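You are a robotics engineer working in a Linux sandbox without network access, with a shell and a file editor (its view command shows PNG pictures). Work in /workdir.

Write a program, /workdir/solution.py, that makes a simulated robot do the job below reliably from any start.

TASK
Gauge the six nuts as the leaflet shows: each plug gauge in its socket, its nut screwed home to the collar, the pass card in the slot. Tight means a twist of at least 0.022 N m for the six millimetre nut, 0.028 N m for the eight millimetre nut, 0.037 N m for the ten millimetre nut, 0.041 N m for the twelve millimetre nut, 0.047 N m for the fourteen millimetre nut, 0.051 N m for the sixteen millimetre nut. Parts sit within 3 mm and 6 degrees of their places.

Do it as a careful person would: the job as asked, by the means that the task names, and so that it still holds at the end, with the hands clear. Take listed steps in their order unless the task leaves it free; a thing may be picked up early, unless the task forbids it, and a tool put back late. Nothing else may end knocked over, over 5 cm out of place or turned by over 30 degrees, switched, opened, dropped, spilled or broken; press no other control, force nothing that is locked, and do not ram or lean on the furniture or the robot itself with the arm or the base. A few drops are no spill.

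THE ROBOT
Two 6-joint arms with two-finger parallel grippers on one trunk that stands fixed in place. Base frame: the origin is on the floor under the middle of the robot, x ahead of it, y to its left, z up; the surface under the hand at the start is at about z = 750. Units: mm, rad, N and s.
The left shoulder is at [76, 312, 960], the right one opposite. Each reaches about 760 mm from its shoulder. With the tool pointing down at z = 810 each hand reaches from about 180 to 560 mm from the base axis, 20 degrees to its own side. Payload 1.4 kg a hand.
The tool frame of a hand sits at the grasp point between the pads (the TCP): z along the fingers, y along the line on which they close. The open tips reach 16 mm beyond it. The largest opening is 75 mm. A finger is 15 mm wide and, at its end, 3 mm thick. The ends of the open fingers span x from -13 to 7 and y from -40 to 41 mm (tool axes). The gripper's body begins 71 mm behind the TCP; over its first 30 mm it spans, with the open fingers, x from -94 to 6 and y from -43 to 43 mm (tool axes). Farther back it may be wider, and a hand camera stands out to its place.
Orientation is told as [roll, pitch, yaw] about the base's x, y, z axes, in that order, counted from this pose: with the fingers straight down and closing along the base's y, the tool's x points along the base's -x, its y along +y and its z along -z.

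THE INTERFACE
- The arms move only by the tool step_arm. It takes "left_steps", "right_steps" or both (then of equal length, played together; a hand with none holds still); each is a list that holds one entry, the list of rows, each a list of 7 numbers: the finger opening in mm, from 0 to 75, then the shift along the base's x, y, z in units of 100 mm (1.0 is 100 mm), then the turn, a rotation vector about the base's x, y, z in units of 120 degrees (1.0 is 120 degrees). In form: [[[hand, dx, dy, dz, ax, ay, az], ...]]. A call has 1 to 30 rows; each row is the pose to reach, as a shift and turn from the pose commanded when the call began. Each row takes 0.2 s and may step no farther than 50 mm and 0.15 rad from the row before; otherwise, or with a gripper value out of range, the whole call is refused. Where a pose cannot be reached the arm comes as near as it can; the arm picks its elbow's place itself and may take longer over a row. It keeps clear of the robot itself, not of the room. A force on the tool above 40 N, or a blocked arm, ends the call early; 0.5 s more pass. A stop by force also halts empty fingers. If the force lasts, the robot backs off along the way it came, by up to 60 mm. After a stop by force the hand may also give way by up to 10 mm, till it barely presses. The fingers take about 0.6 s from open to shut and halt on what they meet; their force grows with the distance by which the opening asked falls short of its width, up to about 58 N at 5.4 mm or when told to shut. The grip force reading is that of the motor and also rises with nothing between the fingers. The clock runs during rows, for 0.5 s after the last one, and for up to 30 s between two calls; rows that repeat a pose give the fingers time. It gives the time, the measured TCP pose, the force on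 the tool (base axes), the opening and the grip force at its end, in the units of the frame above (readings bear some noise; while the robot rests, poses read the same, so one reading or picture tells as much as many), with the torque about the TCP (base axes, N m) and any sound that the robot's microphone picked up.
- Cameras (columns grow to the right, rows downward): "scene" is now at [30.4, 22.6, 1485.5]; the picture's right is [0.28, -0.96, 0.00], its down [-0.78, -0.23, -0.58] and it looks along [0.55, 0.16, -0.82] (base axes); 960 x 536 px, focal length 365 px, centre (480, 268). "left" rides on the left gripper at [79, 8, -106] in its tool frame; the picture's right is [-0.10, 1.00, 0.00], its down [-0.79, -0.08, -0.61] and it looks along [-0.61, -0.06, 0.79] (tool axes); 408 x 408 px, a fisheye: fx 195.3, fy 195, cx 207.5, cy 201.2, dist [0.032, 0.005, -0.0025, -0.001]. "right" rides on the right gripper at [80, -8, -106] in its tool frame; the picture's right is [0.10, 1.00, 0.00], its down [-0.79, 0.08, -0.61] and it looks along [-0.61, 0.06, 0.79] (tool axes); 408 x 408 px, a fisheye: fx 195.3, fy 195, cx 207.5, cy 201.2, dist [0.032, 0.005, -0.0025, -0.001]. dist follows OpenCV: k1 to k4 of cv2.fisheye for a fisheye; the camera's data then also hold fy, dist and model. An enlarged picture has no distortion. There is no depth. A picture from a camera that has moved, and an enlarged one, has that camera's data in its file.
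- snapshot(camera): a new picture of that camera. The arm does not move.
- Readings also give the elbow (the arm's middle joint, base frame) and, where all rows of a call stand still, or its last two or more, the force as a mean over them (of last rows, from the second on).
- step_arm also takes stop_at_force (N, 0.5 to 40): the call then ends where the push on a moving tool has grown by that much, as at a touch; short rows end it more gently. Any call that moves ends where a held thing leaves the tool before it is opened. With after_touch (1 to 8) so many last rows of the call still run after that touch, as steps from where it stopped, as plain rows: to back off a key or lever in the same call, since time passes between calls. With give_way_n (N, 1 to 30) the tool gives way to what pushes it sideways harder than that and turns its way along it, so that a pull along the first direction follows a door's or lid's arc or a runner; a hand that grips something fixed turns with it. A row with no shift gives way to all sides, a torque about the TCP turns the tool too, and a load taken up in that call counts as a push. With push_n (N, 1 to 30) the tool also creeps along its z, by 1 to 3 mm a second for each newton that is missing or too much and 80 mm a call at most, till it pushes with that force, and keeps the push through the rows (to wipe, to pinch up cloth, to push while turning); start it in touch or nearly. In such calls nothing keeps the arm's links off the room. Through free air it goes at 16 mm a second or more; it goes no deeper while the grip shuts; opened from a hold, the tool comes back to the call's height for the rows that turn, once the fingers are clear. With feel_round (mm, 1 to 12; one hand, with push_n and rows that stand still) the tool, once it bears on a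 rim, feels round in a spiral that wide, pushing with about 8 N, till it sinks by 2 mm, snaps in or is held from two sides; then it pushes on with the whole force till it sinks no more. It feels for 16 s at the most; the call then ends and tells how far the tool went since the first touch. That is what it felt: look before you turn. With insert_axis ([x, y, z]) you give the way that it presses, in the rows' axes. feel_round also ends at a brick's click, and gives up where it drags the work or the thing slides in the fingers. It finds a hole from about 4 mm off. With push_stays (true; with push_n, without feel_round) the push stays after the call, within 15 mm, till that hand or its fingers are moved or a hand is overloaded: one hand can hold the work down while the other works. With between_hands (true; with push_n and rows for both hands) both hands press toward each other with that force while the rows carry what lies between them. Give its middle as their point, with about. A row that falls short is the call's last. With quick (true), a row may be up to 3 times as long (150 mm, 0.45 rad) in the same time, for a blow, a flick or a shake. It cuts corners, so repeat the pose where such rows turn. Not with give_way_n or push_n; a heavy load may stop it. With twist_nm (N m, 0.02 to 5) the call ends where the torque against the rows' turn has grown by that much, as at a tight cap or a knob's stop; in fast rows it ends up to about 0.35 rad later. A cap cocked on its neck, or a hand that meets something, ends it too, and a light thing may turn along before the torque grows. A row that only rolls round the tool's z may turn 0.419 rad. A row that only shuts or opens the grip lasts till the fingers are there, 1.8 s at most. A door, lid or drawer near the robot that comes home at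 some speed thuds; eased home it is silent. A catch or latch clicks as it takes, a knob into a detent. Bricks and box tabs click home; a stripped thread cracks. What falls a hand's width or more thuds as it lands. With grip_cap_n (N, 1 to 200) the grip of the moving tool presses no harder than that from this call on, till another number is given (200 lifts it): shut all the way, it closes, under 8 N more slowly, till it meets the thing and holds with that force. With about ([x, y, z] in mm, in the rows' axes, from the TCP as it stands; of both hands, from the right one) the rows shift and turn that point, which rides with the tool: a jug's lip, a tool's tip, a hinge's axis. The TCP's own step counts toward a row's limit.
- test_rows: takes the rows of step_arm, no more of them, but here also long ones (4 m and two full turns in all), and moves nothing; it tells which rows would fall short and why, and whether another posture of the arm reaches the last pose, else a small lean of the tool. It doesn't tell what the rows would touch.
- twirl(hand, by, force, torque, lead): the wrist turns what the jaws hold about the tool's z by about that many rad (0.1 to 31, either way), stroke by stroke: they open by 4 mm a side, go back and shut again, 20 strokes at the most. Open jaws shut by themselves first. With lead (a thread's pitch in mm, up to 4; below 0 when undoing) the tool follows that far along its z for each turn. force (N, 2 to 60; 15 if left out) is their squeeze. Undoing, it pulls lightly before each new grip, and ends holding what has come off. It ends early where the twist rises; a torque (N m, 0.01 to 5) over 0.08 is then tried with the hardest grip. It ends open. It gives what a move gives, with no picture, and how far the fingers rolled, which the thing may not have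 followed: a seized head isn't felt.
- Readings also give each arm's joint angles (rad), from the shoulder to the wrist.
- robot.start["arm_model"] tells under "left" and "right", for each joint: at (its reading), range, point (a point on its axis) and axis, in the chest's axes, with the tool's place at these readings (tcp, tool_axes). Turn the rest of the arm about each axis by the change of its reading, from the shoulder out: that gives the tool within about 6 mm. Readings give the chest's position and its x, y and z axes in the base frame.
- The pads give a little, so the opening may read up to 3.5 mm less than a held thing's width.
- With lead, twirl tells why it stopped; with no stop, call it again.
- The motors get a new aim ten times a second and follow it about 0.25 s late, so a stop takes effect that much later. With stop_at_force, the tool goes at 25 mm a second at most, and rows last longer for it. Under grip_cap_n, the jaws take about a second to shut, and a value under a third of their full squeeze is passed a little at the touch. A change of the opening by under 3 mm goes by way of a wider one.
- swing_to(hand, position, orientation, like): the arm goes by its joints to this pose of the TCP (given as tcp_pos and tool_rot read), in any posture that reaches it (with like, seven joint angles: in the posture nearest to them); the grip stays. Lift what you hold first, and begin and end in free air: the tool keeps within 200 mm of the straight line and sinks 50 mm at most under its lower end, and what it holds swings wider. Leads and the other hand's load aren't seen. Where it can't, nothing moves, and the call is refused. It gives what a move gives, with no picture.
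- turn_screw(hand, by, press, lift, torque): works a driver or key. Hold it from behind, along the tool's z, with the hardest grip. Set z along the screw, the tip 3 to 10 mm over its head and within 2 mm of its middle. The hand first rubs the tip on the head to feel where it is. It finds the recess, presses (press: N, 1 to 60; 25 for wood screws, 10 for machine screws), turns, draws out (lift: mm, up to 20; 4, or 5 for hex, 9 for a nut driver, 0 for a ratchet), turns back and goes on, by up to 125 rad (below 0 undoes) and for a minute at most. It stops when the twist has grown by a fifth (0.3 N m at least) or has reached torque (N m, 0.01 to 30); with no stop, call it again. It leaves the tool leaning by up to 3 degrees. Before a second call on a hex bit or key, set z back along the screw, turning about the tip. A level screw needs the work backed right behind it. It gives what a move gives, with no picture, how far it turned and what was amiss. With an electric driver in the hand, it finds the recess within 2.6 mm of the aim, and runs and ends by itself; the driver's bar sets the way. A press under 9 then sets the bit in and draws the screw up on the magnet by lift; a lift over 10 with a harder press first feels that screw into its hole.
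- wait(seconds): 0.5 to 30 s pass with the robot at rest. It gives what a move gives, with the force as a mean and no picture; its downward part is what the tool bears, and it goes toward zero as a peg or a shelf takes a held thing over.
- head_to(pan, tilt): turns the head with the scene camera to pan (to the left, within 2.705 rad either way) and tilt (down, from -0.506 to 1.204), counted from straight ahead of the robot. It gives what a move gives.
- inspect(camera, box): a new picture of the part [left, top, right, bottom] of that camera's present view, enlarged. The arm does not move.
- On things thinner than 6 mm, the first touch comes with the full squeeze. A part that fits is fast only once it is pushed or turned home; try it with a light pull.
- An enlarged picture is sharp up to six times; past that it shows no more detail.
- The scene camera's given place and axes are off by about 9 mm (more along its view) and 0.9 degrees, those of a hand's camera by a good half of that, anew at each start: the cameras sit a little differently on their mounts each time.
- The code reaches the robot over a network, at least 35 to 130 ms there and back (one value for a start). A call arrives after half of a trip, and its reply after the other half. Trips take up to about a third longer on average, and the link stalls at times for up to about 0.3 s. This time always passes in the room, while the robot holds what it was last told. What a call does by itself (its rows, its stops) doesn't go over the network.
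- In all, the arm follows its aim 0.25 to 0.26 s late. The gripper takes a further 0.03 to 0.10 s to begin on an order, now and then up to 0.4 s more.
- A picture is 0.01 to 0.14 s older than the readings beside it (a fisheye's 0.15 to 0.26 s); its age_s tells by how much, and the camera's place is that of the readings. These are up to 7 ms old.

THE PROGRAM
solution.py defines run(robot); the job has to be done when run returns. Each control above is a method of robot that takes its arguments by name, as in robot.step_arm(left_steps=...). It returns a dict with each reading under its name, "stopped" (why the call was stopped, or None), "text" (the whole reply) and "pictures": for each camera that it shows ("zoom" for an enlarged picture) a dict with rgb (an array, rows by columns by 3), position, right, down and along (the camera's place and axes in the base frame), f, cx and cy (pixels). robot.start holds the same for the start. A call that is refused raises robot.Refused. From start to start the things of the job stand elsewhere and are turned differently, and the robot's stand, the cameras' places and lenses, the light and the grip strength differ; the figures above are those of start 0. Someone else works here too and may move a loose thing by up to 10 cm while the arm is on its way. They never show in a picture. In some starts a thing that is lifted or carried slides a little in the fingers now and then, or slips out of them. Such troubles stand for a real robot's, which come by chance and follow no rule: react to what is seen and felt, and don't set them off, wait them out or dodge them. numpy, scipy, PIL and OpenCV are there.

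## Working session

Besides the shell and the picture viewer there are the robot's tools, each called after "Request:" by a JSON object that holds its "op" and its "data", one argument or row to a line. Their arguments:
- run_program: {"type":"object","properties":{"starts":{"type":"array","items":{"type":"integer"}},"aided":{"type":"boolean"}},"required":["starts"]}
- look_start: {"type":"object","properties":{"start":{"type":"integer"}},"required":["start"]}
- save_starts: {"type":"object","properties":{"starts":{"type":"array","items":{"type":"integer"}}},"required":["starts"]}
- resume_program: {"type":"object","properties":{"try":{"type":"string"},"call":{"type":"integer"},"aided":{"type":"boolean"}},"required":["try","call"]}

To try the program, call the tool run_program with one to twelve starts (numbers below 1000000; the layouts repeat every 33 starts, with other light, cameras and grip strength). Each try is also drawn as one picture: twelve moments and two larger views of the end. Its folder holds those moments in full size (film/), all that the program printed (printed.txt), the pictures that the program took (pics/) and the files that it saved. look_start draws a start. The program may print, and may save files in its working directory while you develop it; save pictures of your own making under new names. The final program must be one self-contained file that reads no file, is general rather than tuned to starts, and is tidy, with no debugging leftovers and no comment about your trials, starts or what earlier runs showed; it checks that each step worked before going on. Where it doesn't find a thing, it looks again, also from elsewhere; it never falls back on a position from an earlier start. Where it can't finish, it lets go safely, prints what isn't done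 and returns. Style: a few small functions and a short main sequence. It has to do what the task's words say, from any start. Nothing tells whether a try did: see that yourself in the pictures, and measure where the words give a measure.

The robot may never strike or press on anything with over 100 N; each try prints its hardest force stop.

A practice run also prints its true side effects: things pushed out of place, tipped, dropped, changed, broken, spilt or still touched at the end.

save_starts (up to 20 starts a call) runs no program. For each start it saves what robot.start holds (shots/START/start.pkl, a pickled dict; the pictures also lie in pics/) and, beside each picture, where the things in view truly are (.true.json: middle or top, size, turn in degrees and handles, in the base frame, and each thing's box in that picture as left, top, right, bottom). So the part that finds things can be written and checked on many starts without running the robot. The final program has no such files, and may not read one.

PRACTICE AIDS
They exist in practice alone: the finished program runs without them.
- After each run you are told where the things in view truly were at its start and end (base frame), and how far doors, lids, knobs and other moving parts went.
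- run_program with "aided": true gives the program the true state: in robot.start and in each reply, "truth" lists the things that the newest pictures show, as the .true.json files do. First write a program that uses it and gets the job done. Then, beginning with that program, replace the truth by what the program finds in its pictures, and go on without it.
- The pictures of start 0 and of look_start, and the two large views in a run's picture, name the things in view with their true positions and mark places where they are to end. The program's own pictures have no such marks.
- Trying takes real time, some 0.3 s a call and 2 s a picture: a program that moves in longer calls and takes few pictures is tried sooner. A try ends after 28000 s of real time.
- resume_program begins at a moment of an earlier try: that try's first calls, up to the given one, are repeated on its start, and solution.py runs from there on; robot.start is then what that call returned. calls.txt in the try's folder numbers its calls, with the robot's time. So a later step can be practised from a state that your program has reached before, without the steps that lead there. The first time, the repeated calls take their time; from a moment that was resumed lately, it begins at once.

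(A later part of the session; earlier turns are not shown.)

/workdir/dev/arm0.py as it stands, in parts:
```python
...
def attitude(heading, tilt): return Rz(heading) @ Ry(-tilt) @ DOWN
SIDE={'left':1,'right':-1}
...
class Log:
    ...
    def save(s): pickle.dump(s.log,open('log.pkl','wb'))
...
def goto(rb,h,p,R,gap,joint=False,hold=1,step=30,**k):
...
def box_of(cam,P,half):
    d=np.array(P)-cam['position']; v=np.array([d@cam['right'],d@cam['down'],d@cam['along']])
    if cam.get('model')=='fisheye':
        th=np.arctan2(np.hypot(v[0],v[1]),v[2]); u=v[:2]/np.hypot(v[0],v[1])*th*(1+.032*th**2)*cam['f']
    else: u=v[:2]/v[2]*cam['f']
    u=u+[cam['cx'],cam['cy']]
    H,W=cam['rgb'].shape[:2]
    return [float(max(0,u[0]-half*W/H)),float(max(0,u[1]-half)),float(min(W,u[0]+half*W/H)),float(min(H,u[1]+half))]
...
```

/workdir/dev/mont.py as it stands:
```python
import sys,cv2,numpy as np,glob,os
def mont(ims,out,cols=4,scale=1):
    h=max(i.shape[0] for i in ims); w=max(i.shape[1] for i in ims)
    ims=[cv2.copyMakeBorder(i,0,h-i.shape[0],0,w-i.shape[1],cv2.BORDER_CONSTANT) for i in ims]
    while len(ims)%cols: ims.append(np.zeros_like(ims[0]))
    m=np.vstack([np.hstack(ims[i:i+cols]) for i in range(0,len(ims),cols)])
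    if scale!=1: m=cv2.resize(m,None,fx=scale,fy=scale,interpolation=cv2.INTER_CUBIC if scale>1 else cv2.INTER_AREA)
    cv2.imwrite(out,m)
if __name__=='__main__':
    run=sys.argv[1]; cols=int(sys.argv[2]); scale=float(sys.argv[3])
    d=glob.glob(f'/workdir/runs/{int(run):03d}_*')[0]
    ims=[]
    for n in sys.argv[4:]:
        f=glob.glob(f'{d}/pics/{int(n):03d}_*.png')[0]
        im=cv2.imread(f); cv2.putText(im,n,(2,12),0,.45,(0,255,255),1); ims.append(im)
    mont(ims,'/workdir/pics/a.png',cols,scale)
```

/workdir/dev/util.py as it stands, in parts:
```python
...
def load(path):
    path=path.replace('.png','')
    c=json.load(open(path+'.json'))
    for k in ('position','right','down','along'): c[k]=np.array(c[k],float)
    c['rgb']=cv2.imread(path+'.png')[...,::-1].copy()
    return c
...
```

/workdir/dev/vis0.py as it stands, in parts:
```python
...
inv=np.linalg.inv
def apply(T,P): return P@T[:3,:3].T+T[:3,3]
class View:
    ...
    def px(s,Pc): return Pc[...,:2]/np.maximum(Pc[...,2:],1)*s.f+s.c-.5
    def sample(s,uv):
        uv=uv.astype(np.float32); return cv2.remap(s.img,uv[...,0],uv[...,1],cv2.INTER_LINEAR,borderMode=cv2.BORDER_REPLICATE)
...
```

View /workdir/pics/a.png

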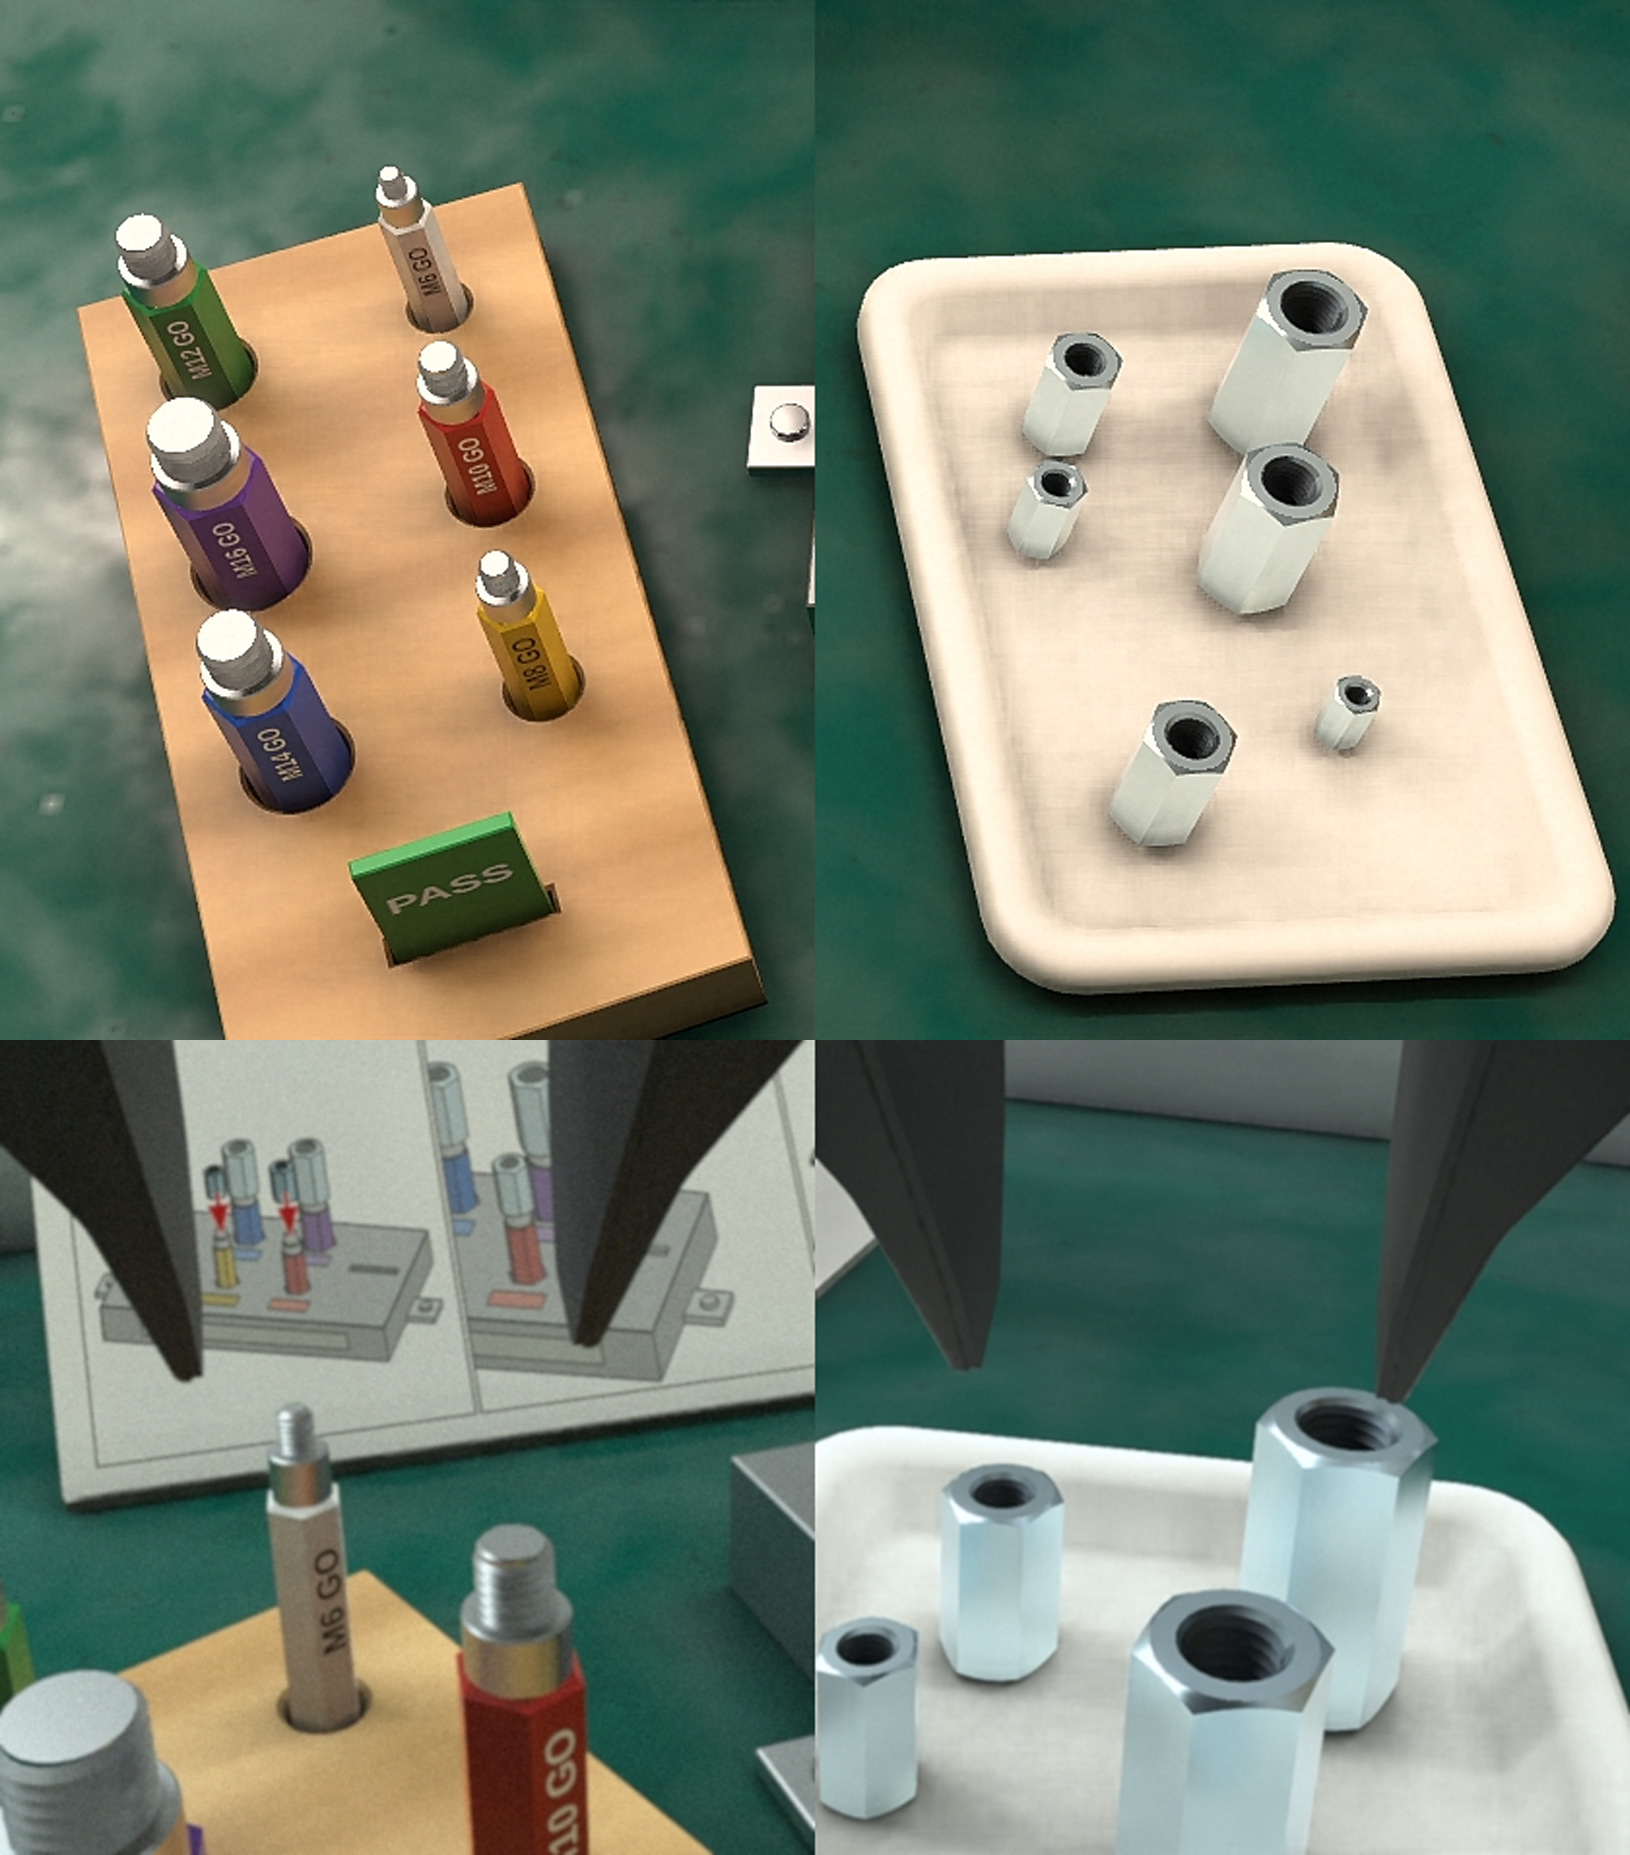

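```bash
cd /workdir; cat > solution.py <<'EOF'
import sys; sys.path.insert(0,'/workdir/dev')
from arm0 import *
d=np.radians
def run(robot):
    rb=Log(robot)
    try: main(rb)
    finally: rb.save()
def main(rb):
    for h in SIDE:
        goto(rb,h,[190,480*SIDE[h],1000],attitude(0,0),75)
    rb.head_to(pan=-0.12,tilt=1.0)
    r=rb.snapshot(camera='scene'); sc=r['pictures']['scene']
    T={t['name']:t for t in r['truth']}
    h=np.array(T['wooden gauge holder']['centre']); t=np.array(T['first off tray']['centre'])
    f=(h+t)/2+[30,20,20]
    for P,half in ((f,60),(h+[0,0,15],60),(t,55)):
        rb.inspect(camera='scene',box=box_of(sc,P,half*sc['f']/365))
    print([ (t['name'],t['centre'],t['size'],t['yaw'],t['tilt']) for t in r['truth'] if 'nut' not in t['name'] and 'gauge' not in t['name']])
    for gap in (75,40,10):
        rb.step_arm(left_steps=[[[gap,0,0,0,0,0,0]]*4],right_steps=[[[gap,0,0,0,0,0,0]]*4])
        for h in SIDE: rb.inspect(camera=h,box=[135,150,280,295])
EOF
```

```text
(no output)
```

Request:
{"op": "run_program", "data": {
  "starts": [33,34,35,36,37,38,39,40,41,42,43,44],
  "aided": true
}}

```text
start 33: the program ran to its end; ended at 9 s after 16 calls; force stops 0; side effects: none; picture: runs/005_start33/film.png
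truly, at the start (base frame, mm): white plug gauge middle [509.0, 216.0, 793.0], turned -70.0 degrees; yellow plug gauge middle [406.0, 179.0, 794.0], turned -70.0 degrees; red plug gauge middle [458.0, 198.0, 795.0], turned -70.0 degrees; green plug gauge middle [490.0, 269.0, 795.0], turned -70.0 degrees; blue plug gauge middle [387.0, 232.0, 796.0], turned -70.0 degrees; purple plug gauge middle [438.0, 250.0, 796.0], turned -70.0 degrees; green pass card middle [347.0, 188.0, 787.0], turned -70.0 degrees; six millimetre nut middle [450.0, -294.0, 762.0], turned 41.0 degrees; eight millimetre nut middle [506.0, -230.0, 765.0], turned -105.0 degrees; ten millimetre nut middle [539.0, -240.0, 768.0], turned -87.0 degrees; twelve millimetre nut middle [429.0, -245.0, 771.0], turned -87.0 degrees; fourteen millimetre nut middle [494.0, -279.0, 774.0], turned -77.0 degrees; sixteen millimetre nut middle [541.0, -292.0, 777.0], turned -87.0 degrees; small open cardboard box middle [503.0, -543.0, 867.0], turned 90.0 degrees; first off tray middle [485.0, -269.0, 758.0], turned -87.0 degrees; wooden gauge holder middle [425.0, 215.0, 763.0], turned -70.0 degrees
truly, at the end (base frame, mm): white plug gauge middle [509.0, 216.0, 793.0], turned -70.0 degrees; yellow plug gauge middle [406.0, 179.0, 794.0], turned -70.0 degrees; red plug gauge middle [458.0, 198.0, 795.0], turned -70.0 degrees; green plug gauge middle [490.0, 269.0, 795.0], turned -70.0 degrees; blue plug gauge middle [387.0, 232.0, 796.0], turned -70.0 degrees; purple plug gauge middle [438.0, 250.0, 796.0], turned -70.0 degrees; green pass card middle [347.0, 188.0, 787.0], turned -70.0 degrees; six millimetre nut middle [450.0, -294.0, 762.0], turned 41.0 degrees; eight millimetre nut middle [506.0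, -230.0, 765.0], turned -105.0 degrees; ten millimetre nut middle [539.0, -240.0, 768.0], turned -87.0 degrees; twelve millimetre nut middle [429.0, -245.0, 771.0], turned -87.0 degrees; fourteen millimetre nut middle [494.0, -279.0, 774.0], turned -77.0 degrees; sixteen millimetre nut middle [541.0, -292.0, 777.0], turned -87.0 degrees; small open cardboard box middle [503.0, -543.0, 867.0], turned 90.0 degrees; wooden gauge holder middle [425.0, 215.0, 763.0], turned -70.0 degrees; first off tray middle [485.0, -269.0, 758.0], turned -87.0 degrees
[('green pass card', [347.0, 188.0, 787.0], [34.0, 4.0, 62.0], -70.0, 0), ('small open cardboard box', [503.0, -543.0, 867.0], [268.0, 227.0, 235.0], 90.0, 0), ('first off tray', [485.0, -269.0, 758.0], [146.0, 206.0, 16.0], -87.0, 0)]

start 34: the program crashed; ended at 6 s after 4 calls; force stops 0; side effects: none; picture: runs/005_start34/film.png
truly, at the start (base frame, mm): white plug gauge middle [471.0, 25.0, 793.0], turned -75.0 degrees; yellow plug gauge middle [365.0, -3.0, 794.0], turned -75.0 degrees; red plug gauge middle [418.0, 11.0, 795.0], turned -75.0 degrees; green plug gauge middle [457.0, 80.0, 795.0], turned -75.0 degrees; blue plug gauge middle [350.0, 51.0, 796.0], turned -75.0 degrees; purple plug gauge middle [404.0, 65.0, 796.0], turned -75.0 degrees; green pass card middle [307.0, 11.0, 787.0], turned -75.0 degrees; six millimetre nut middle [356.0, -481.0, 762.0], turned -135.0 degrees; eight millimetre nut middle [403.0, -368.0, 765.0], turned -177.0 degrees; ten millimetre nut middle [452.0, -361.0, 768.0], turned 85.0 degrees; twelve millimetre nut middle [342.0, -411.0, 771.0], turned -64.0 degrees; fourteen millimetre nut middle [414.0, -434.0, 774.0], turned -64.0 degrees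; sixteen millimetre nut middle [460.0, -409.0, 777.0], turned 33.0 degrees; first off tray middle [403.0, -410.0, 758.0], turned -64.0 degrees; wooden gauge holder middle [387.0, 32.0, 763.0], turned -75.0 degrees; leaflet middle [686.0, -51.0, 883.0], turned -91.0 degrees
truly, at the end (base frame, mm): white plug gauge middle [471.0, 25.0, 793.0], turned -75.0 degrees; yellow plug gauge middle [365.0, -3.0, 794.0], turned -75.0 degrees; red plug gauge middle [418.0, 11.0, 795.0], turned -75.0 degrees; green plug gauge middle [457.0, 80.0, 795.0], turned -75.0 degrees; blue plug gauge middle [350.0, 51.0, 796.0], turned -75.0 degrees; purple plug gauge middle [404.0, 65.0, 796.0], turned -75.0 degrees; green pass card middle [307.0, 11.0, 787.0], turned -75.0 degrees; six millimetre nut middle [356.0, -481.0, 762.0], turned -135.0 degrees; eight millimetre nut middle [403.0, -368.0, 765.0], turned -177.0 degrees; ten millimetre nut middle [452.0, -361.0, 768.0], turned 85.0 degrees; twelve millimetre nut middle [342.0, -411.0, 771.0], turned -64.0 degrees; fourteen millimetre nut middle [414.0, -434.0, 774.0], turned -64.0 degrees; sixteen millimetre nut middle [460.0, -409.0, 777.0], turned 33.0 degrees; first off tray middle [403.0, -410.0, 758.0], turned -64.0 degrees; small open cardboard box middle [503.0, -693.0, 867.0], turned 90.0 degrees
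Traceback (most recent call last):
  File "solution.py", line 6, in run
    try: main(rb)
         ~~~~^^^^
  File "solution.py", line 14, in main
    h=np.array(T['wooden gauge holder']['centre']); t=np.array(T['first off tray']['centre'])
               ~^^^^^^^^^^^^^^^^^^^^^^^
KeyError: 'wooden gauge holder'

start 35: the program crashed; ended at 4 s after 4 calls; force stops 0; side effects: none; picture: runs/005_start35/film.png
truly, at the start (base frame, mm): white plug gauge middle [561.0, 125.0, 793.0], turned -87.0 degrees; yellow plug gauge middle [451.0, 118.0, 794.0], turned -87.0 degrees; red plug gauge middle [506.0, 122.0, 795.0], turned -87.0 degrees; green plug gauge middle [558.0, 181.0, 795.0], turned -87.0 degrees; blue plug gauge middle [448.0, 174.0, 796.0], turned -87.0 degrees; purple plug gauge middle [503.0, 178.0, 796.0], turned -87.0 degrees; green pass card middle [398.0, 143.0, 787.0], turned -87.0 degrees; six millimetre nut middle [317.0, -388.0, 762.0], turned 162.0 degrees; eight millimetre nut middle [392.0, -322.0, 765.0], turned 109.0 degrees; ten millimetre nut middle [442.0, -298.0, 768.0], turned 38.0 degrees; twelve millimetre nut middle [323.0, -340.0, 771.0], turned 149.0 degrees; fourteen millimetre nut middle [351.0, -378.0, 774.0], turned -95.0 degrees; sixteen millimetre nut middle [434.0, -343.0, 777.0], turned -77.0 degrees; first off tray middle [374.0, -330.0, 758.0], turned -77.0 degrees; small open cardboard box middle [503.0, -643.0, 867.0], turned 90.0 degrees; wooden gauge holder middle [480.0, 148.0, 763.0], turned -87.0 degrees
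truly, at the end (base frame, mm): white plug gauge middle [561.0, 125.0, 793.0], turned -87.0 degrees; yellow plug gauge middle [451.0, 118.0, 794.0], turned -87.0 degrees; red plug gauge middle [506.0, 122.0, 795.0], turned -87.0 degrees; green plug gauge middle [558.0, 181.0, 795.0], turned -87.0 degrees; blue plug gauge middle [448.0, 174.0, 796.0], turned -87.0 degrees; purple plug gauge middle [503.0, 178.0, 796.0], turned -87.0 degrees; green pass card middle [398.0, 143.0, 787.0], turned -87.0 degrees; six millimetre nut middle [317.0, -388.0, 762.0], turned 162.0 degrees; eight millimetre nut middle [392.0, -322.0, 765.0], turned 109.0 degrees; ten millimetre nut middle [442.0, -298.0, 768.0], turned 38.0 degrees; twelve millimetre nut middle [323.0, -340.0, 771.0], turned 149.0 degrees; fourteen millimetre nut middle [351.0, -378.0, 774.0], turned -95.0 degrees; sixteen millimetre nut middle [434.0, -343.0, 777.0], turned -77.0 degrees; first off tray middle [374.0, -330.0, 758.0], turned -77.0 degrees; small open cardboard box middle [503.0, -643.0, 867.0], turned 90.0 degrees
Traceback (most recent call last):
  File "solution.py", line 6, in run
    try: main(rb)
         ~~~~^^^^
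  File "solution.py", line 14, in main
    h=np.array(T['wooden gauge holder']['centre']); t=np.array(T['first off tray']['centre'])
               ~^^^^^^^^^^^^^^^^^^^^^^^
KeyError: 'wooden gauge holder'

start 36: the program crashed; ended at 5 s after 4 calls; force stops 0; side effects: none; picture: runs/005_start36/film.png
truly, at the start (base frame, mm): white plug gauge middle [520.0, 124.0, 793.0], turned -77.0 degrees; yellow plug gauge middle [413.0, 99.0, 794.0], turned -77.0 degrees; red plug gauge middle [467.0, 111.0, 795.0], turned -77.0 degrees; green plug gauge middle [507.0, 179.0, 795.0], turned -77.0 degrees; blue plug gauge middle [400.0, 153.0, 796.0], turned -77.0 degrees; purple plug gauge middle [454.0, 166.0, 796.0], turned -77.0 degrees; green pass card middle [356.0, 114.0, 787.0], turned -77.0 degrees; six millimetre nut middle [318.0, -448.0, 762.0], turned -78.0 degrees; eight millimetre nut middle [361.0, -386.0, 765.0], turned -78.0 degrees; ten millimetre nut middle [432.0, -365.0, 768.0], turned -105.0 degrees; twelve millimetre nut middle [308.0, -397.0, 771.0], turned -78.0 degrees; fourteen millimetre nut middle [372.0, -437.0, 774.0], turned -78.0 degrees; sixteen millimetre nut middle [426.0, -425.0, 777.0], turned -78.0 degrees; first off tray middle [367.0, -411.0, 758.0], turned -78.0 degrees; leaflet middle [636.0, -216.0, 883.0], turned -91.0 degrees; wooden gauge holder middle [436.0, 133.0, 763.0], turned -77.0 degrees
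truly, at the end (base frame, mm): white plug gauge middle [520.0, 124.0, 793.0], turned -77.0 degrees; yellow plug gauge middle [413.0, 99.0, 794.0], turned -77.0 degrees; red plug gauge middle [467.0, 111.0, 795.0], turned -77.0 degrees; green plug gauge middle [507.0, 179.0, 795.0], turned -77.0 degrees; blue plug gauge middle [400.0, 153.0, 796.0], turned -77.0 degrees; purple plug gauge middle [454.0, 166.0, 796.0], turned -77.0 degrees; green pass card middle [356.0, 114.0, 787.0], turned -77.0 degrees; six millimetre nut middle [318.0, -448.0, 762.0], turned -78.0 degrees; eight millimetre nut middle [361.0, -386.0, 765.0], turned -78.0 degrees; ten millimetre nut middle [432.0, -365.0, 768.0], turned -105.0 degrees; twelve millimetre nut middle [308.0, -397.0, 771.0], turned -78.0 degrees; fourteen millimetre nut middle [372.0, -437.0, 774.0], turned -78.0 degrees; sixteen millimetre nut middle [426.0, -425.0, 777.0], turned -78.0 degrees; first off tray middle [367.0, -411.0, 758.0], turned -78.0 degrees; small open cardboard box middle [453.0, -693.0, 867.0], turned 90.0 degrees
Traceback (most recent call last):
  File "solution.py", line 6, in run
    try: main(rb)
         ~~~~^^^^
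  File "solution.py", line 14, in main
    h=np.array(T['wooden gauge holder']['centre']); t=np.array(T['first off tray']['centre'])
               ~^^^^^^^^^^^^^^^^^^^^^^^
KeyError: 'wooden gauge holder'

start 37: the program crashed; ended at 6 s after 4 calls; force stops 0; side effects: none; picture: runs/005_start37/film.png
truly, at the start (base frame, mm): white plug gauge middle [531.0, 137.0, 793.0], turned -91.0 degrees; yellow plug gauge middle [421.0, 139.0, 794.0], turned -91.0 degrees; red plug gauge middle [476.0, 138.0, 795.0], turned -91.0 degrees; green plug gauge middle [532.0, 193.0, 795.0], turned -91.0 degrees; blue plug gauge middle [422.0, 195.0, 796.0], turned -91.0 degrees; purple plug gauge middle [477.0, 194.0, 796.0], turned -91.0 degrees; green pass card middle [370.0, 168.0, 787.0], turned -91.0 degrees; six millimetre nut middle [312.0, -367.0, 762.0], turned -121.0 degrees; eight millimetre nut middle [396.0, -325.0, 765.0], turned -99.0 degrees; ten millimetre nut middle [450.0, -316.0, 768.0], turned -33.0 degrees; twelve millimetre nut middle [322.0, -333.0, 771.0], turned -13.0 degrees; fourteen millimetre nut middle [381.0, -364.0, 774.0], turned 6.0 degrees; sixteen millimetre nut middle [443.0, -385.0, 777.0], turned -99.0 degrees; first off tray middle [392.0, -351.0, 758.0], turned -99.0 degrees; wooden gauge holder middle [452.0, 167.0, 763.0], turned -91.0 degrees; leaflet middle [668.0, -125.0, 883.0], turned -96.0 degrees
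truly, at the end (base frame, mm): white plug gauge middle [531.0, 137.0, 793.0], turned -91.0 degrees; yellow plug gauge middle [421.0, 139.0, 794.0], turned -91.0 degrees; red plug gauge middle [476.0, 138.0, 795.0], turned -91.0 degrees; green plug gauge middle [532.0, 193.0, 795.0], turned -91.0 degrees; blue plug gauge middle [422.0, 195.0, 796.0], turned -91.0 degrees; purple plug gauge middle [477.0, 194.0, 796.0], turned -91.0 degrees; green pass card middle [370.0, 168.0, 787.0], turned -91.0 degrees; six millimetre nut middle [312.0, -367.0, 762.0], turned -121.0 degrees; eight millimetre nut middle [396.0, -325.0, 765.0], turned -99.0 degrees; ten millimetre nut middle [450.0, -316.0, 768.0], turned -33.0 degrees; twelve millimetre nut middle [322.0, -333.0, 771.0], turned -13.0 degrees; fourteen millimetre nut middle [381.0, -364.0, 774.0], turned 6.0 degrees; sixteen millimetre nut middle [443.0, -385.0, 777.0], turned -99.0 degrees; small open cardboard box middle [453.0, -643.0, 867.0], turned 90.0 degrees; first off tray middle [392.0, -351.0, 758.0], turned -99.0 degrees
Traceback (most recent call last):
  File "solution.py", line 6, in run
    try: main(rb)
         ~~~~^^^^
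  File "solution.py", line 14, in main
    h=np.array(T['wooden gauge holder']['centre']); t=np.array(T['first off tray']['centre'])
               ~^^^^^^^^^^^^^^^^^^^^^^^
KeyError: 'wooden gauge holder'

start 38: the program crashed; ended at 6 s after 4 calls; force stops 0; side effects: none; picture: runs/005_start38/film.png
truly, at the start (base frame, mm): white plug gauge middle [547.0, 146.0, 793.0], turned -67.0 degrees; yellow plug gauge middle [445.0, 103.0, 794.0], turned -67.0 degrees; red plug gauge middle [496.0, 124.0, 795.0], turned -67.0 degrees; green plug gauge middle [525.0, 197.0, 795.0], turned -67.0 degrees; blue plug gauge middle [424.0, 155.0, 796.0], turned -67.0 degrees; purple plug gauge middle [474.0, 176.0, 796.0], turned -67.0 degrees; green pass card middle [387.0, 109.0, 787.0], turned -67.0 degrees; six millimetre nut middle [455.0, -305.0, 762.0], turned -100.0 degrees; eight millimetre nut middle [503.0, -270.0, 765.0], turned -98.0 degrees; ten millimetre nut middle [533.0, -267.0, 768.0], turned -9.0 degrees; twelve millimetre nut middle [450.0, -250.0, 771.0], turned 27.0 degrees; fourteen millimetre nut middle [509.0, -314.0, 774.0], turned -100.0 degrees; sixteen millimetre nut middle [564.0, -324.0, 777.0], turned -100.0 degrees; first off tray middle [514.0, -289.0, 758.0], turned -100.0 degrees; wooden gauge holder middle [462.0, 140.0, 763.0], turned -67.0 degrees
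truly, at the end (base frame, mm): white plug gauge middle [547.0, 146.0, 793.0], turned -67.0 degrees; yellow plug gauge middle [445.0, 103.0, 794.0], turned -67.0 degrees; red plug gauge middle [496.0, 124.0, 795.0], turned -67.0 degrees; green plug gauge middle [525.0, 197.0, 795.0], turned -67.0 degrees; blue plug gauge middle [424.0, 155.0, 796.0], turned -67.0 degrees; purple plug gauge middle [474.0, 176.0, 796.0], turned -67.0 degrees; green pass card middle [387.0, 109.0, 787.0], turned -67.0 degrees; six millimetre nut middle [455.0, -305.0, 762.0], turned -100.0 degrees; eight millimetre nut middle [503.0, -270.0, 765.0], turned -98.0 degrees; ten millimetre nut middle [533.0, -267.0, 768.0], turned -9.0 degrees; twelve millimetre nut middle [450.0, -250.0, 771.0], turned 27.0 degrees; fourteen millimetre nut middle [509.0, -314.0, 774.0], turned -100.0 degrees; sixteen millimetre nut middle [564.0, -324.0, 777.0], turned -100.0 degrees; small open cardboard box middle [553.0, -593.0, 867.0], turned 90.0 degrees
Traceback (most recent call last):
  File "solution.py", line 6, in run
    try: main(rb)
         ~~~~^^^^
  File "solution.py", line 14, in main
    h=np.array(T['wooden gauge holder']['centre']); t=np.array(T['first off tray']['centre'])
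               ~^^^^^^^^^^^^^^^^^^^^^^^
KeyError: 'wooden gauge holder'

start 39: the program crashed; ended at 6 s after 4 calls; force stops 0; side effects: none; picture: runs/005_start39/film.png
truly, at the start (base frame, mm): white plug gauge middle [551.0, 44.0, 793.0], turned -101.0 degrees; yellow plug gauge middle [443.0, 65.0, 794.0], turned -101.0 degrees; red plug gauge middle [497.0, 54.0, 795.0], turned -101.0 degrees; green plug gauge middle [562.0, 99.0, 795.0], turned -101.0 degrees; blue plug gauge middle [454.0, 120.0, 796.0], turned -101.0 degrees; purple plug gauge middle [508.0, 109.0, 796.0], turned -101.0 degrees; green pass card middle [397.0, 102.0, 787.0], turned -101.0 degrees; six millimetre nut middle [438.0, -411.0, 762.0], turned 105.0 degrees; eight millimetre nut middle [518.0, -382.0, 765.0], turned -126.0 degrees; ten millimetre nut middle [563.0, -415.0, 768.0], turned -126.0 degrees; twelve millimetre nut middle [446.0, -359.0, 771.0], turned -61.0 degrees; fourteen millimetre nut middle [488.0, -424.0, 774.0], turned -126.0 degrees; sixteen millimetre nut middle [532.0, -457.0, 777.0], turned -126.0 degrees; first off tray middle [503.0, -403.0, 758.0], turned -126.0 degrees; wooden gauge holder middle [478.0, 86.0, 763.0], turned -101.0 degrees
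truly, at the end (base frame, mm): white plug gauge middle [551.0, 44.0, 793.0], turned -101.0 degrees; yellow plug gauge middle [443.0, 65.0, 794.0], turned -101.0 degrees; red plug gauge middle [497.0, 54.0, 795.0], turned -101.0 degrees; green plug gauge middle [562.0, 99.0, 795.0], turned -101.0 degrees; blue plug gauge middle [454.0, 120.0, 796.0], turned -101.0 degrees; purple plug gauge middle [508.0, 109.0, 796.0], turned -101.0 degrees; green pass card middle [397.0, 102.0, 787.0], turned -101.0 degrees; six millimetre nut middle [438.0, -411.0, 762.0], turned 105.0 degrees; eight millimetre nut middle [518.0, -382.0, 765.0], turned -126.0 degrees; ten millimetre nut middle [563.0, -415.0, 768.0], turned -126.0 degrees; twelve millimetre nut middle [446.0, -359.0, 771.0], turned -61.0 degrees; fourteen millimetre nut middle [488.0, -424.0, 774.0], turned -126.0 degrees; sixteen millimetre nut middle [532.0, -457.0, 777.0], turned -126.0 degrees; first off tray middle [503.0, -403.0, 758.0], turned -126.0 degrees; small open cardboard box middle [553.0, -693.0, 867.0], turned 90.0 degrees
Traceback (most recent call last):
  File "solution.py", line 6, in run
    try: main(rb)
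         ~~~~^^^^
  File "solution.py", line 14, in main
    h=np.array(T['wooden gauge holder']['centre']); t=np.array(T['first off tray']['centre'])
               ~^^^^^^^^^^^^^^^^^^^^^^^
KeyError: 'wooden gauge holder'

start 40: the program crashed; ended at 4 s after 4 calls; force stops 0; side effects: none; picture: runs/005_start40/film.png
truly, at the start (base frame, mm): white plug gauge middle [479.0, 129.0, 793.0], turned -87.0 degrees; yellow plug gauge middle [369.0, 123.0, 794.0], turned -87.0 degrees; red plug gauge middle [424.0, 126.0, 795.0], turned -87.0 degrees; green plug gauge middle [476.0, 185.0, 795.0], turned -87.0 degrees; blue plug gauge middle [366.0, 179.0, 796.0], turned -87.0 degrees; purple plug gauge middle [421.0, 182.0, 796.0], turned -87.0 degrees; green pass card middle [315.0, 148.0, 787.0], turned -87.0 degrees; six millimetre nut middle [375.0, -290.0, 762.0], turned 27.0 degrees; eight millimetre nut middle [479.0, -262.0, 765.0], turned -92.0 degrees; ten millimetre nut middle [511.0, -256.0, 768.0], turned -95.0 degrees; twelve millimetre nut middle [415.0, -233.0, 771.0], turned -69.0 degrees; fourteen millimetre nut middle [412.0, -291.0, 774.0], turned -94.0 degrees; sixteen millimetre nut middle [506.0, -308.0, 777.0], turned -95.0 degrees; small open cardboard box middle [503.0, -593.0, 867.0], turned 90.0 degrees; first off tray middle [454.0, -278.0, 758.0], turned -95.0 degrees; wooden gauge holder middle [397.0, 153.0, 763.0], turned -87.0 degrees
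truly, at the end (base frame, mm): white plug gauge middle [479.0, 129.0, 793.0], turned -87.0 degrees; yellow plug gauge middle [369.0, 123.0, 794.0], turned -87.0 degrees; red plug gauge middle [424.0, 126.0, 795.0], turned -87.0 degrees; green plug gauge middle [476.0, 185.0, 795.0], turned -87.0 degrees; blue plug gauge middle [366.0, 179.0, 796.0], turned -87.0 degrees; purple plug gauge middle [421.0, 182.0, 796.0], turned -87.0 degrees; green pass card middle [315.0, 148.0, 787.0], turned -87.0 degrees; six millimetre nut middle [375.0, -290.0, 762.0], turned 27.0 degrees; eight millimetre nut middle [479.0, -262.0, 765.0], turned -92.0 degrees; ten millimetre nut middle [511.0, -256.0, 768.0], turned -95.0 degrees; twelve millimetre nut middle [415.0, -233.0, 771.0], turned -69.0 degrees; fourteen millimetre nut middle [412.0, -291.0, 774.0], turned -94.0 degrees; sixteen millimetre nut middle [506.0, -308.0, 777.0], turned -95.0 degrees; small open cardboard box middle [503.0, -593.0, 867.0], turned 90.0 degrees; first off tray middle [454.0, -278.0, 758.0], turned -95.0 degrees
Traceback (most recent call last):
  File "solution.py", line 6, in run
    try: main(rb)
         ~~~~^^^^
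  File "solution.py", line 14, in main
    h=np.array(T['wooden gauge holder']['centre']); t=np.array(T['first off tray']['centre'])
               ~^^^^^^^^^^^^^^^^^^^^^^^
KeyError: 'wooden gauge holder'

start 41: the program crashed; ended at 4 s after 4 calls; force stops 0; side effects: none; picture: runs/005_start41/film.png
truly, at the start (base frame, mm): white plug gauge middle [541.0, 129.0, 793.0], turned -74.0 degrees; yellow plug gauge middle [436.0, 98.0, 794.0], turned -74.0 degrees; red plug gauge middle [488.0, 114.0, 795.0], turned -74.0 degrees; green plug gauge middle [526.0, 183.0, 795.0], turned -74.0 degrees; blue plug gauge middle [420.0, 152.0, 796.0], turned -74.0 degrees; purple plug gauge middle [473.0, 167.0, 796.0], turned -74.0 degrees; green pass card middle [378.0, 111.0, 787.0], turned -74.0 degrees; six millimetre nut middle [424.0, -338.0, 762.0], turned -22.0 degrees; eight millimetre nut middle [463.0, -311.0, 765.0], turned -179.0 degrees; ten millimetre nut middle [527.0, -313.0, 768.0], turned -81.0 degrees; twelve millimetre nut middle [431.0, -309.0, 771.0], turned -99.0 degrees; fourteen millimetre nut middle [422.0, -374.0, 774.0], turned -102.0 degrees; sixteen millimetre nut middle [545.0, -379.0, 777.0], turned -134.0 degrees; small open cardboard box middle [553.0, -643.0, 867.0], turned 90.0 degrees; first off tray middle [481.0, -343.0, 758.0], turned -99.0 degrees; wooden gauge holder middle [457.0, 134.0, 763.0], turned -74.0 degrees
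truly, at the end (base frame, mm): white plug gauge middle [541.0, 129.0, 793.0], turned -74.0 degrees; yellow plug gauge middle [436.0, 98.0, 794.0], turned -74.0 degrees; red plug gauge middle [488.0, 114.0, 795.0], turned -74.0 degrees; green plug gauge middle [526.0, 183.0, 795.0], turned -74.0 degrees; blue plug gauge middle [420.0, 152.0, 796.0], turned -74.0 degrees; purple plug gauge middle [473.0, 167.0, 796.0], turned -74.0 degrees; green pass card middle [378.0, 111.0, 787.0], turned -74.0 degrees; six millimetre nut middle [424.0, -338.0, 762.0], turned -22.0 degrees; eight millimetre nut middle [463.0, -311.0, 765.0], turned -179.0 degrees; ten millimetre nut middle [527.0, -313.0, 768.0], turned -81.0 degrees; twelve millimetre nut middle [431.0, -309.0, 771.0], turned -99.0 degrees; fourteen millimetre nut middle [422.0, -374.0, 774.0], turned -102.0 degrees; sixteen millimetre nut middle [545.0, -379.0, 777.0], turned -134.0 degrees; first off tray middle [481.0, -343.0, 758.0], turned -99.0 degrees; small open cardboard box middle [553.0, -643.0, 867.0], turned 90.0 degrees
Traceback (most recent call last):
  File "solution.py", line 6, in run
    try: main(rb)
         ~~~~^^^^
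  File "solution.py", line 14, in main
    h=np.array(T['wooden gauge holder']['centre']); t=np.array(T['first off tray']['centre'])
               ~^^^^^^^^^^^^^^^^^^^^^^^
KeyError: 'wooden gauge holder'

start 42: the program crashed; ended at 4 s after 4 calls; force stops 0; side effects: none; picture: runs/005_start42/film.png
truly, at the start (base frame, mm): white plug gauge middle [594.0, 161.0, 793.0], turned -120.0 degrees; yellow plug gauge middle [499.0, 216.0, 794.0], turned -120.0 degrees; red plug gauge middle [547.0, 188.0, 795.0], turned -120.0 degrees; green plug gauge middle [622.0, 209.0, 795.0], turned -120.0 degrees; blue plug gauge middle [527.0, 265.0, 796.0], turned -120.0 degrees; purple plug gauge middle [575.0, 237.0, 796.0], turned -120.0 degrees; green pass card middle [468.0, 267.0, 787.0], turned -120.0 degrees; six millimetre nut middle [420.0, -235.0, 762.0], turned -100.0 degrees; eight millimetre nut middle [483.0, -193.0, 765.0], turned -100.0 degrees; ten millimetre nut middle [537.0, -203.0, 768.0], turned -100.0 degrees; twelve millimetre nut middle [416.0, -181.0, 771.0], turned 129.0 degrees; fourteen millimetre nut middle [474.0, -244.0, 774.0], turned -100.0 degrees; sixteen millimetre nut middle [544.0, -249.0, 777.0], turned 18.0 degrees; small open cardboard box middle [553.0, -543.0, 867.0], turned 90.0 degrees; first off tray middle [478.0, -219.0, 758.0], turned -100.0 degrees; wooden gauge holder middle [539.0, 225.0, 763.0], turned -120.0 degrees
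truly, at the end (base frame, mm): white plug gauge middle [594.0, 161.0, 793.0], turned -120.0 degrees; yellow plug gauge middle [499.0, 216.0, 794.0], turned -120.0 degrees; red plug gauge middle [547.0, 188.0, 795.0], turned -120.0 degrees; green plug gauge middle [622.0, 209.0, 795.0], turned -120.0 degrees; blue plug gauge middle [527.0, 265.0, 796.0], turned -120.0 degrees; purple plug gauge middle [575.0, 237.0, 796.0], turned -120.0 degrees; green pass card middle [468.0, 267.0, 787.0], turned -120.0 degrees; six millimetre nut middle [420.0, -235.0, 762.0], turned -100.0 degrees; eight millimetre nut middle [483.0, -193.0, 765.0], turned -100.0 degrees; ten millimetre nut middle [537.0, -203.0, 768.0], turned -100.0 degrees; twelve millimetre nut middle [416.0, -181.0, 771.0], turned 129.0 degrees; fourteen millimetre nut middle [474.0, -244.0, 774.0], turned -100.0 degrees; sixteen millimetre nut middle [544.0, -249.0, 777.0], turned 18.0 degrees; small open cardboard box middle [553.0, -543.0, 867.0], turned 90.0 degrees
Traceback (most recent call last):
  File "solution.py", line 6, in run
    try: main(rb)
         ~~~~^^^^
  File "solution.py", line 14, in main
    h=np.array(T['wooden gauge holder']['centre']); t=np.array(T['first off tray']['centre'])
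               ~^^^^^^^^^^^^^^^^^^^^^^^
KeyError: 'wooden gauge holder'

start 43: the program crashed; ended at 4 s after 4 calls; force stops 0; side effects: none; picture: runs/005_start43/film.png
truly, at the start (base frame, mm): white plug gauge middle [513.0, 31.0, 793.0], turned -104.0 degrees; yellow plug gauge middle [406.0, 58.0, 794.0], turned -104.0 degrees; red plug gauge middle [460.0, 45.0, 795.0], turned -104.0 degrees; green plug gauge middle [527.0, 85.0, 795.0], turned -104.0 degrees; blue plug gauge middle [420.0, 113.0, 796.0], turned -104.0 degrees; purple plug gauge middle [474.0, 99.0, 796.0], turned -104.0 degrees; green pass card middle [363.0, 98.0, 787.0], turned -104.0 degrees; six millimetre nut middle [540.0, -434.0, 762.0], turned 54.0 degrees; eight millimetre nut middle [561.0, -353.0, 765.0], turned 166.0 degrees; ten millimetre nut middle [589.0, -367.0, 768.0], turned -100.0 degrees; twelve millimetre nut middle [486.0, -365.0, 771.0], turned -86.0 degrees; fourteen millimetre nut middle [530.0, -394.0, 774.0], turned 72.0 degrees; sixteen millimetre nut middle [579.0, -419.0, 777.0], turned -100.0 degrees; small open cardboard box middle [553.0, -693.0, 867.0], turned 90.0 degrees; first off tray middle [530.0, -383.0, 758.0], turned -100.0 degrees; wooden gauge holder middle [442.0, 78.0, 763.0], turned -104.0 degrees
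truly, at the end (base frame, mm): white plug gauge middle [513.0, 31.0, 793.0], turned -104.0 degrees; yellow plug gauge middle [406.0, 58.0, 794.0], turned -104.0 degrees; red plug gauge middle [460.0, 45.0, 795.0], turned -104.0 degrees; green plug gauge middle [527.0, 85.0, 795.0], turned -104.0 degrees; blue plug gauge middle [420.0, 113.0, 796.0], turned -104.0 degrees; purple plug gauge middle [474.0, 99.0, 796.0], turned -104.0 degrees; green pass card middle [363.0, 98.0, 787.0], turned -104.0 degrees; six millimetre nut middle [540.0, -434.0, 762.0], turned 54.0 degrees; eight millimetre nut middle [561.0, -353.0, 765.0], turned 166.0 degrees; ten millimetre nut middle [589.0, -367.0, 768.0], turned -100.0 degrees; twelve millimetre nut middle [486.0, -365.0, 771.0], turned -86.0 degrees; fourteen millimetre nut middle [530.0, -394.0, 774.0], turned 72.0 degrees; sixteen millimetre nut middle [579.0, -419.0, 777.0], turned -100.0 degrees; first off tray middle [530.0, -383.0, 758.0], turned -100.0 degrees; small open cardboard box middle [553.0, -693.0, 867.0], turned 90.0 degrees
Traceback (most recent call last):
  File "solution.py", line 6, in run
    try: main(rb)
         ~~~~^^^^
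  File "solution.py", line 14, in main
    h=np.array(T['wooden gauge holder']['centre']); t=np.array(T['first off tray']['centre'])
               ~^^^^^^^^^^^^^^^^^^^^^^^
KeyError: 'wooden gauge holder'

start 44: the program crashed; ended at 6 s after 4 calls; force stops 0; side effects: none; picture: runs/005_start44/film.png
truly, at the start (base frame, mm): white plug gauge middle [495.0, 130.0, 793.0], turned -101.0 degrees; yellow plug gauge middle [387.0, 151.0, 794.0], turned -101.0 degrees; red plug gauge middle [441.0, 140.0, 795.0], turned -101.0 degrees; green plug gauge middle [506.0, 185.0, 795.0], turned -101.0 degrees; blue plug gauge middle [398.0, 206.0, 796.0], turned -101.0 degrees; purple plug gauge middle [452.0, 196.0, 796.0], turned -101.0 degrees; green pass card middle [341.0, 188.0, 787.0], turned -101.0 degrees; six millimetre nut middle [442.0, -440.0, 762.0], turned 52.0 degrees; eight millimetre nut middle [460.0, -338.0, 765.0], turned 116.0 degrees; ten millimetre nut middle [514.0, -316.0, 768.0], turned -55.0 degrees; twelve millimetre nut middle [427.0, -390.0, 771.0], turned 128.0 degrees; fourteen millimetre nut middle [499.0, -390.0, 774.0], turned -55.0 degrees; sixteen millimetre nut middle [544.0, -359.0, 777.0], turned -55.0 degrees; first off tray middle [484.0, -369.0, 758.0], turned -55.0 degrees; wooden gauge holder middle [422.0, 173.0, 763.0], turned -101.0 degrees; leaflet middle [728.0, -76.0, 883.0], turned -88.0 degrees
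truly, at the end (base frame, mm): white plug gauge middle [495.0, 130.0, 793.0], turned -101.0 degrees; yellow plug gauge middle [387.0, 151.0, 794.0], turned -101.0 degrees; red plug gauge middle [441.0, 140.0, 795.0], turned -101.0 degrees; green plug gauge middle [506.0, 185.0, 795.0], turned -101.0 degrees; blue plug gauge middle [398.0, 206.0, 796.0], turned -101.0 degrees; purple plug gauge middle [452.0, 196.0, 796.0], turned -101.0 degrees; green pass card middle [341.0, 188.0, 787.0], turned -101.0 degrees; six millimetre nut middle [442.0, -440.0, 762.0], turned 52.0 degrees; eight millimetre nut middle [460.0, -338.0, 765.0], turned 116.0 degrees; ten millimetre nut middle [514.0, -316.0, 768.0], turned -55.0 degrees; twelve millimetre nut middle [427.0, -390.0, 771.0], turned 128.0 degrees; fourteen millimetre nut middle [499.0, -390.0, 774.0], turned -55.0 degrees; sixteen millimetre nut middle [544.0, -359.0, 777.0], turned -55.0 degrees; small open cardboard box middle [503.0, -643.0, 867.0], turned 90.0 degrees; first off tray middle [484.0, -369.0, 758.0], turned -55.0 degrees
Traceback (most recent call last):
  File "solution.py", line 6, in run
    try: main(rb)
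         ~~~~^^^^
  File "solution.py", line 14, in main
    h=np.array(T['wooden gauge holder']['centre']); t=np.array(T['first off tray']['centre'])
               ~^^^^^^^^^^^^^^^^^^^^^^^
KeyError: 'wooden gauge holder'
```

```bash
cd /workdir/dev; cat > ortho0.py <<'EOF'
from vis0 import *
from mont import mont
import glob
ims=[]
for s in range(33,45):
    log=pickle.load(open(f'../runs/005_start{s}/log.pkl','rb'))
    pic=[r for n,k,r in log if n=='snapshot'][0]['pictures']['scene']
    v=View(pic)
    X,Y=np.meshgrid(np.arange(780,200,-2.),np.arange(400,-750,-2.),indexing='ij')
    P=np.stack([X,Y,np.full_like(X,772)],-1)
    im=v.sample(v.px(apply(inv(v.T),P))).astype(np.uint8)
    ims.append(im[...,::-1].copy())
mont(ims,'../pics/a.png',3)
EOF
python3 ortho0.py; grep -h leaflet -r ../shots/2/pics/*.true.json | python3 -c "
import sys,json
for l in sys.stdin:
    print([t for t in json.loads(l)['things'] if t['name']=='leaflet'])"
```

```text
[{'name': 'leaflet', 'centre': [717.0, -179.0, 883.0], 'size': [420.0, 193.0, 265.0], 'yaw': -90.0, 'tilt': 0, 'foot_top_z': [750.0, 1015.0], 'box': [1, 233, 115, 343]}]
[{'name': 'leaflet', 'centre': [717.0, -179.0, 883.0], 'size': [420.0, 193.0, 265.0], 'yaw': -90.0, 'tilt': 0, 'foot_top_z': [750.0, 1015.0], 'box': [97, 226, 293, 347]}]
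[{'name': 'leaflet', 'centre': [717.0, -179.0, 883.0], 'size': [420.0, 193.0, 265.0], 'yaw': -90.0, 'tilt': 0, 'foot_top_z': [750.0, 1015.0], 'box': [255, 15, 499, 228]}]
```

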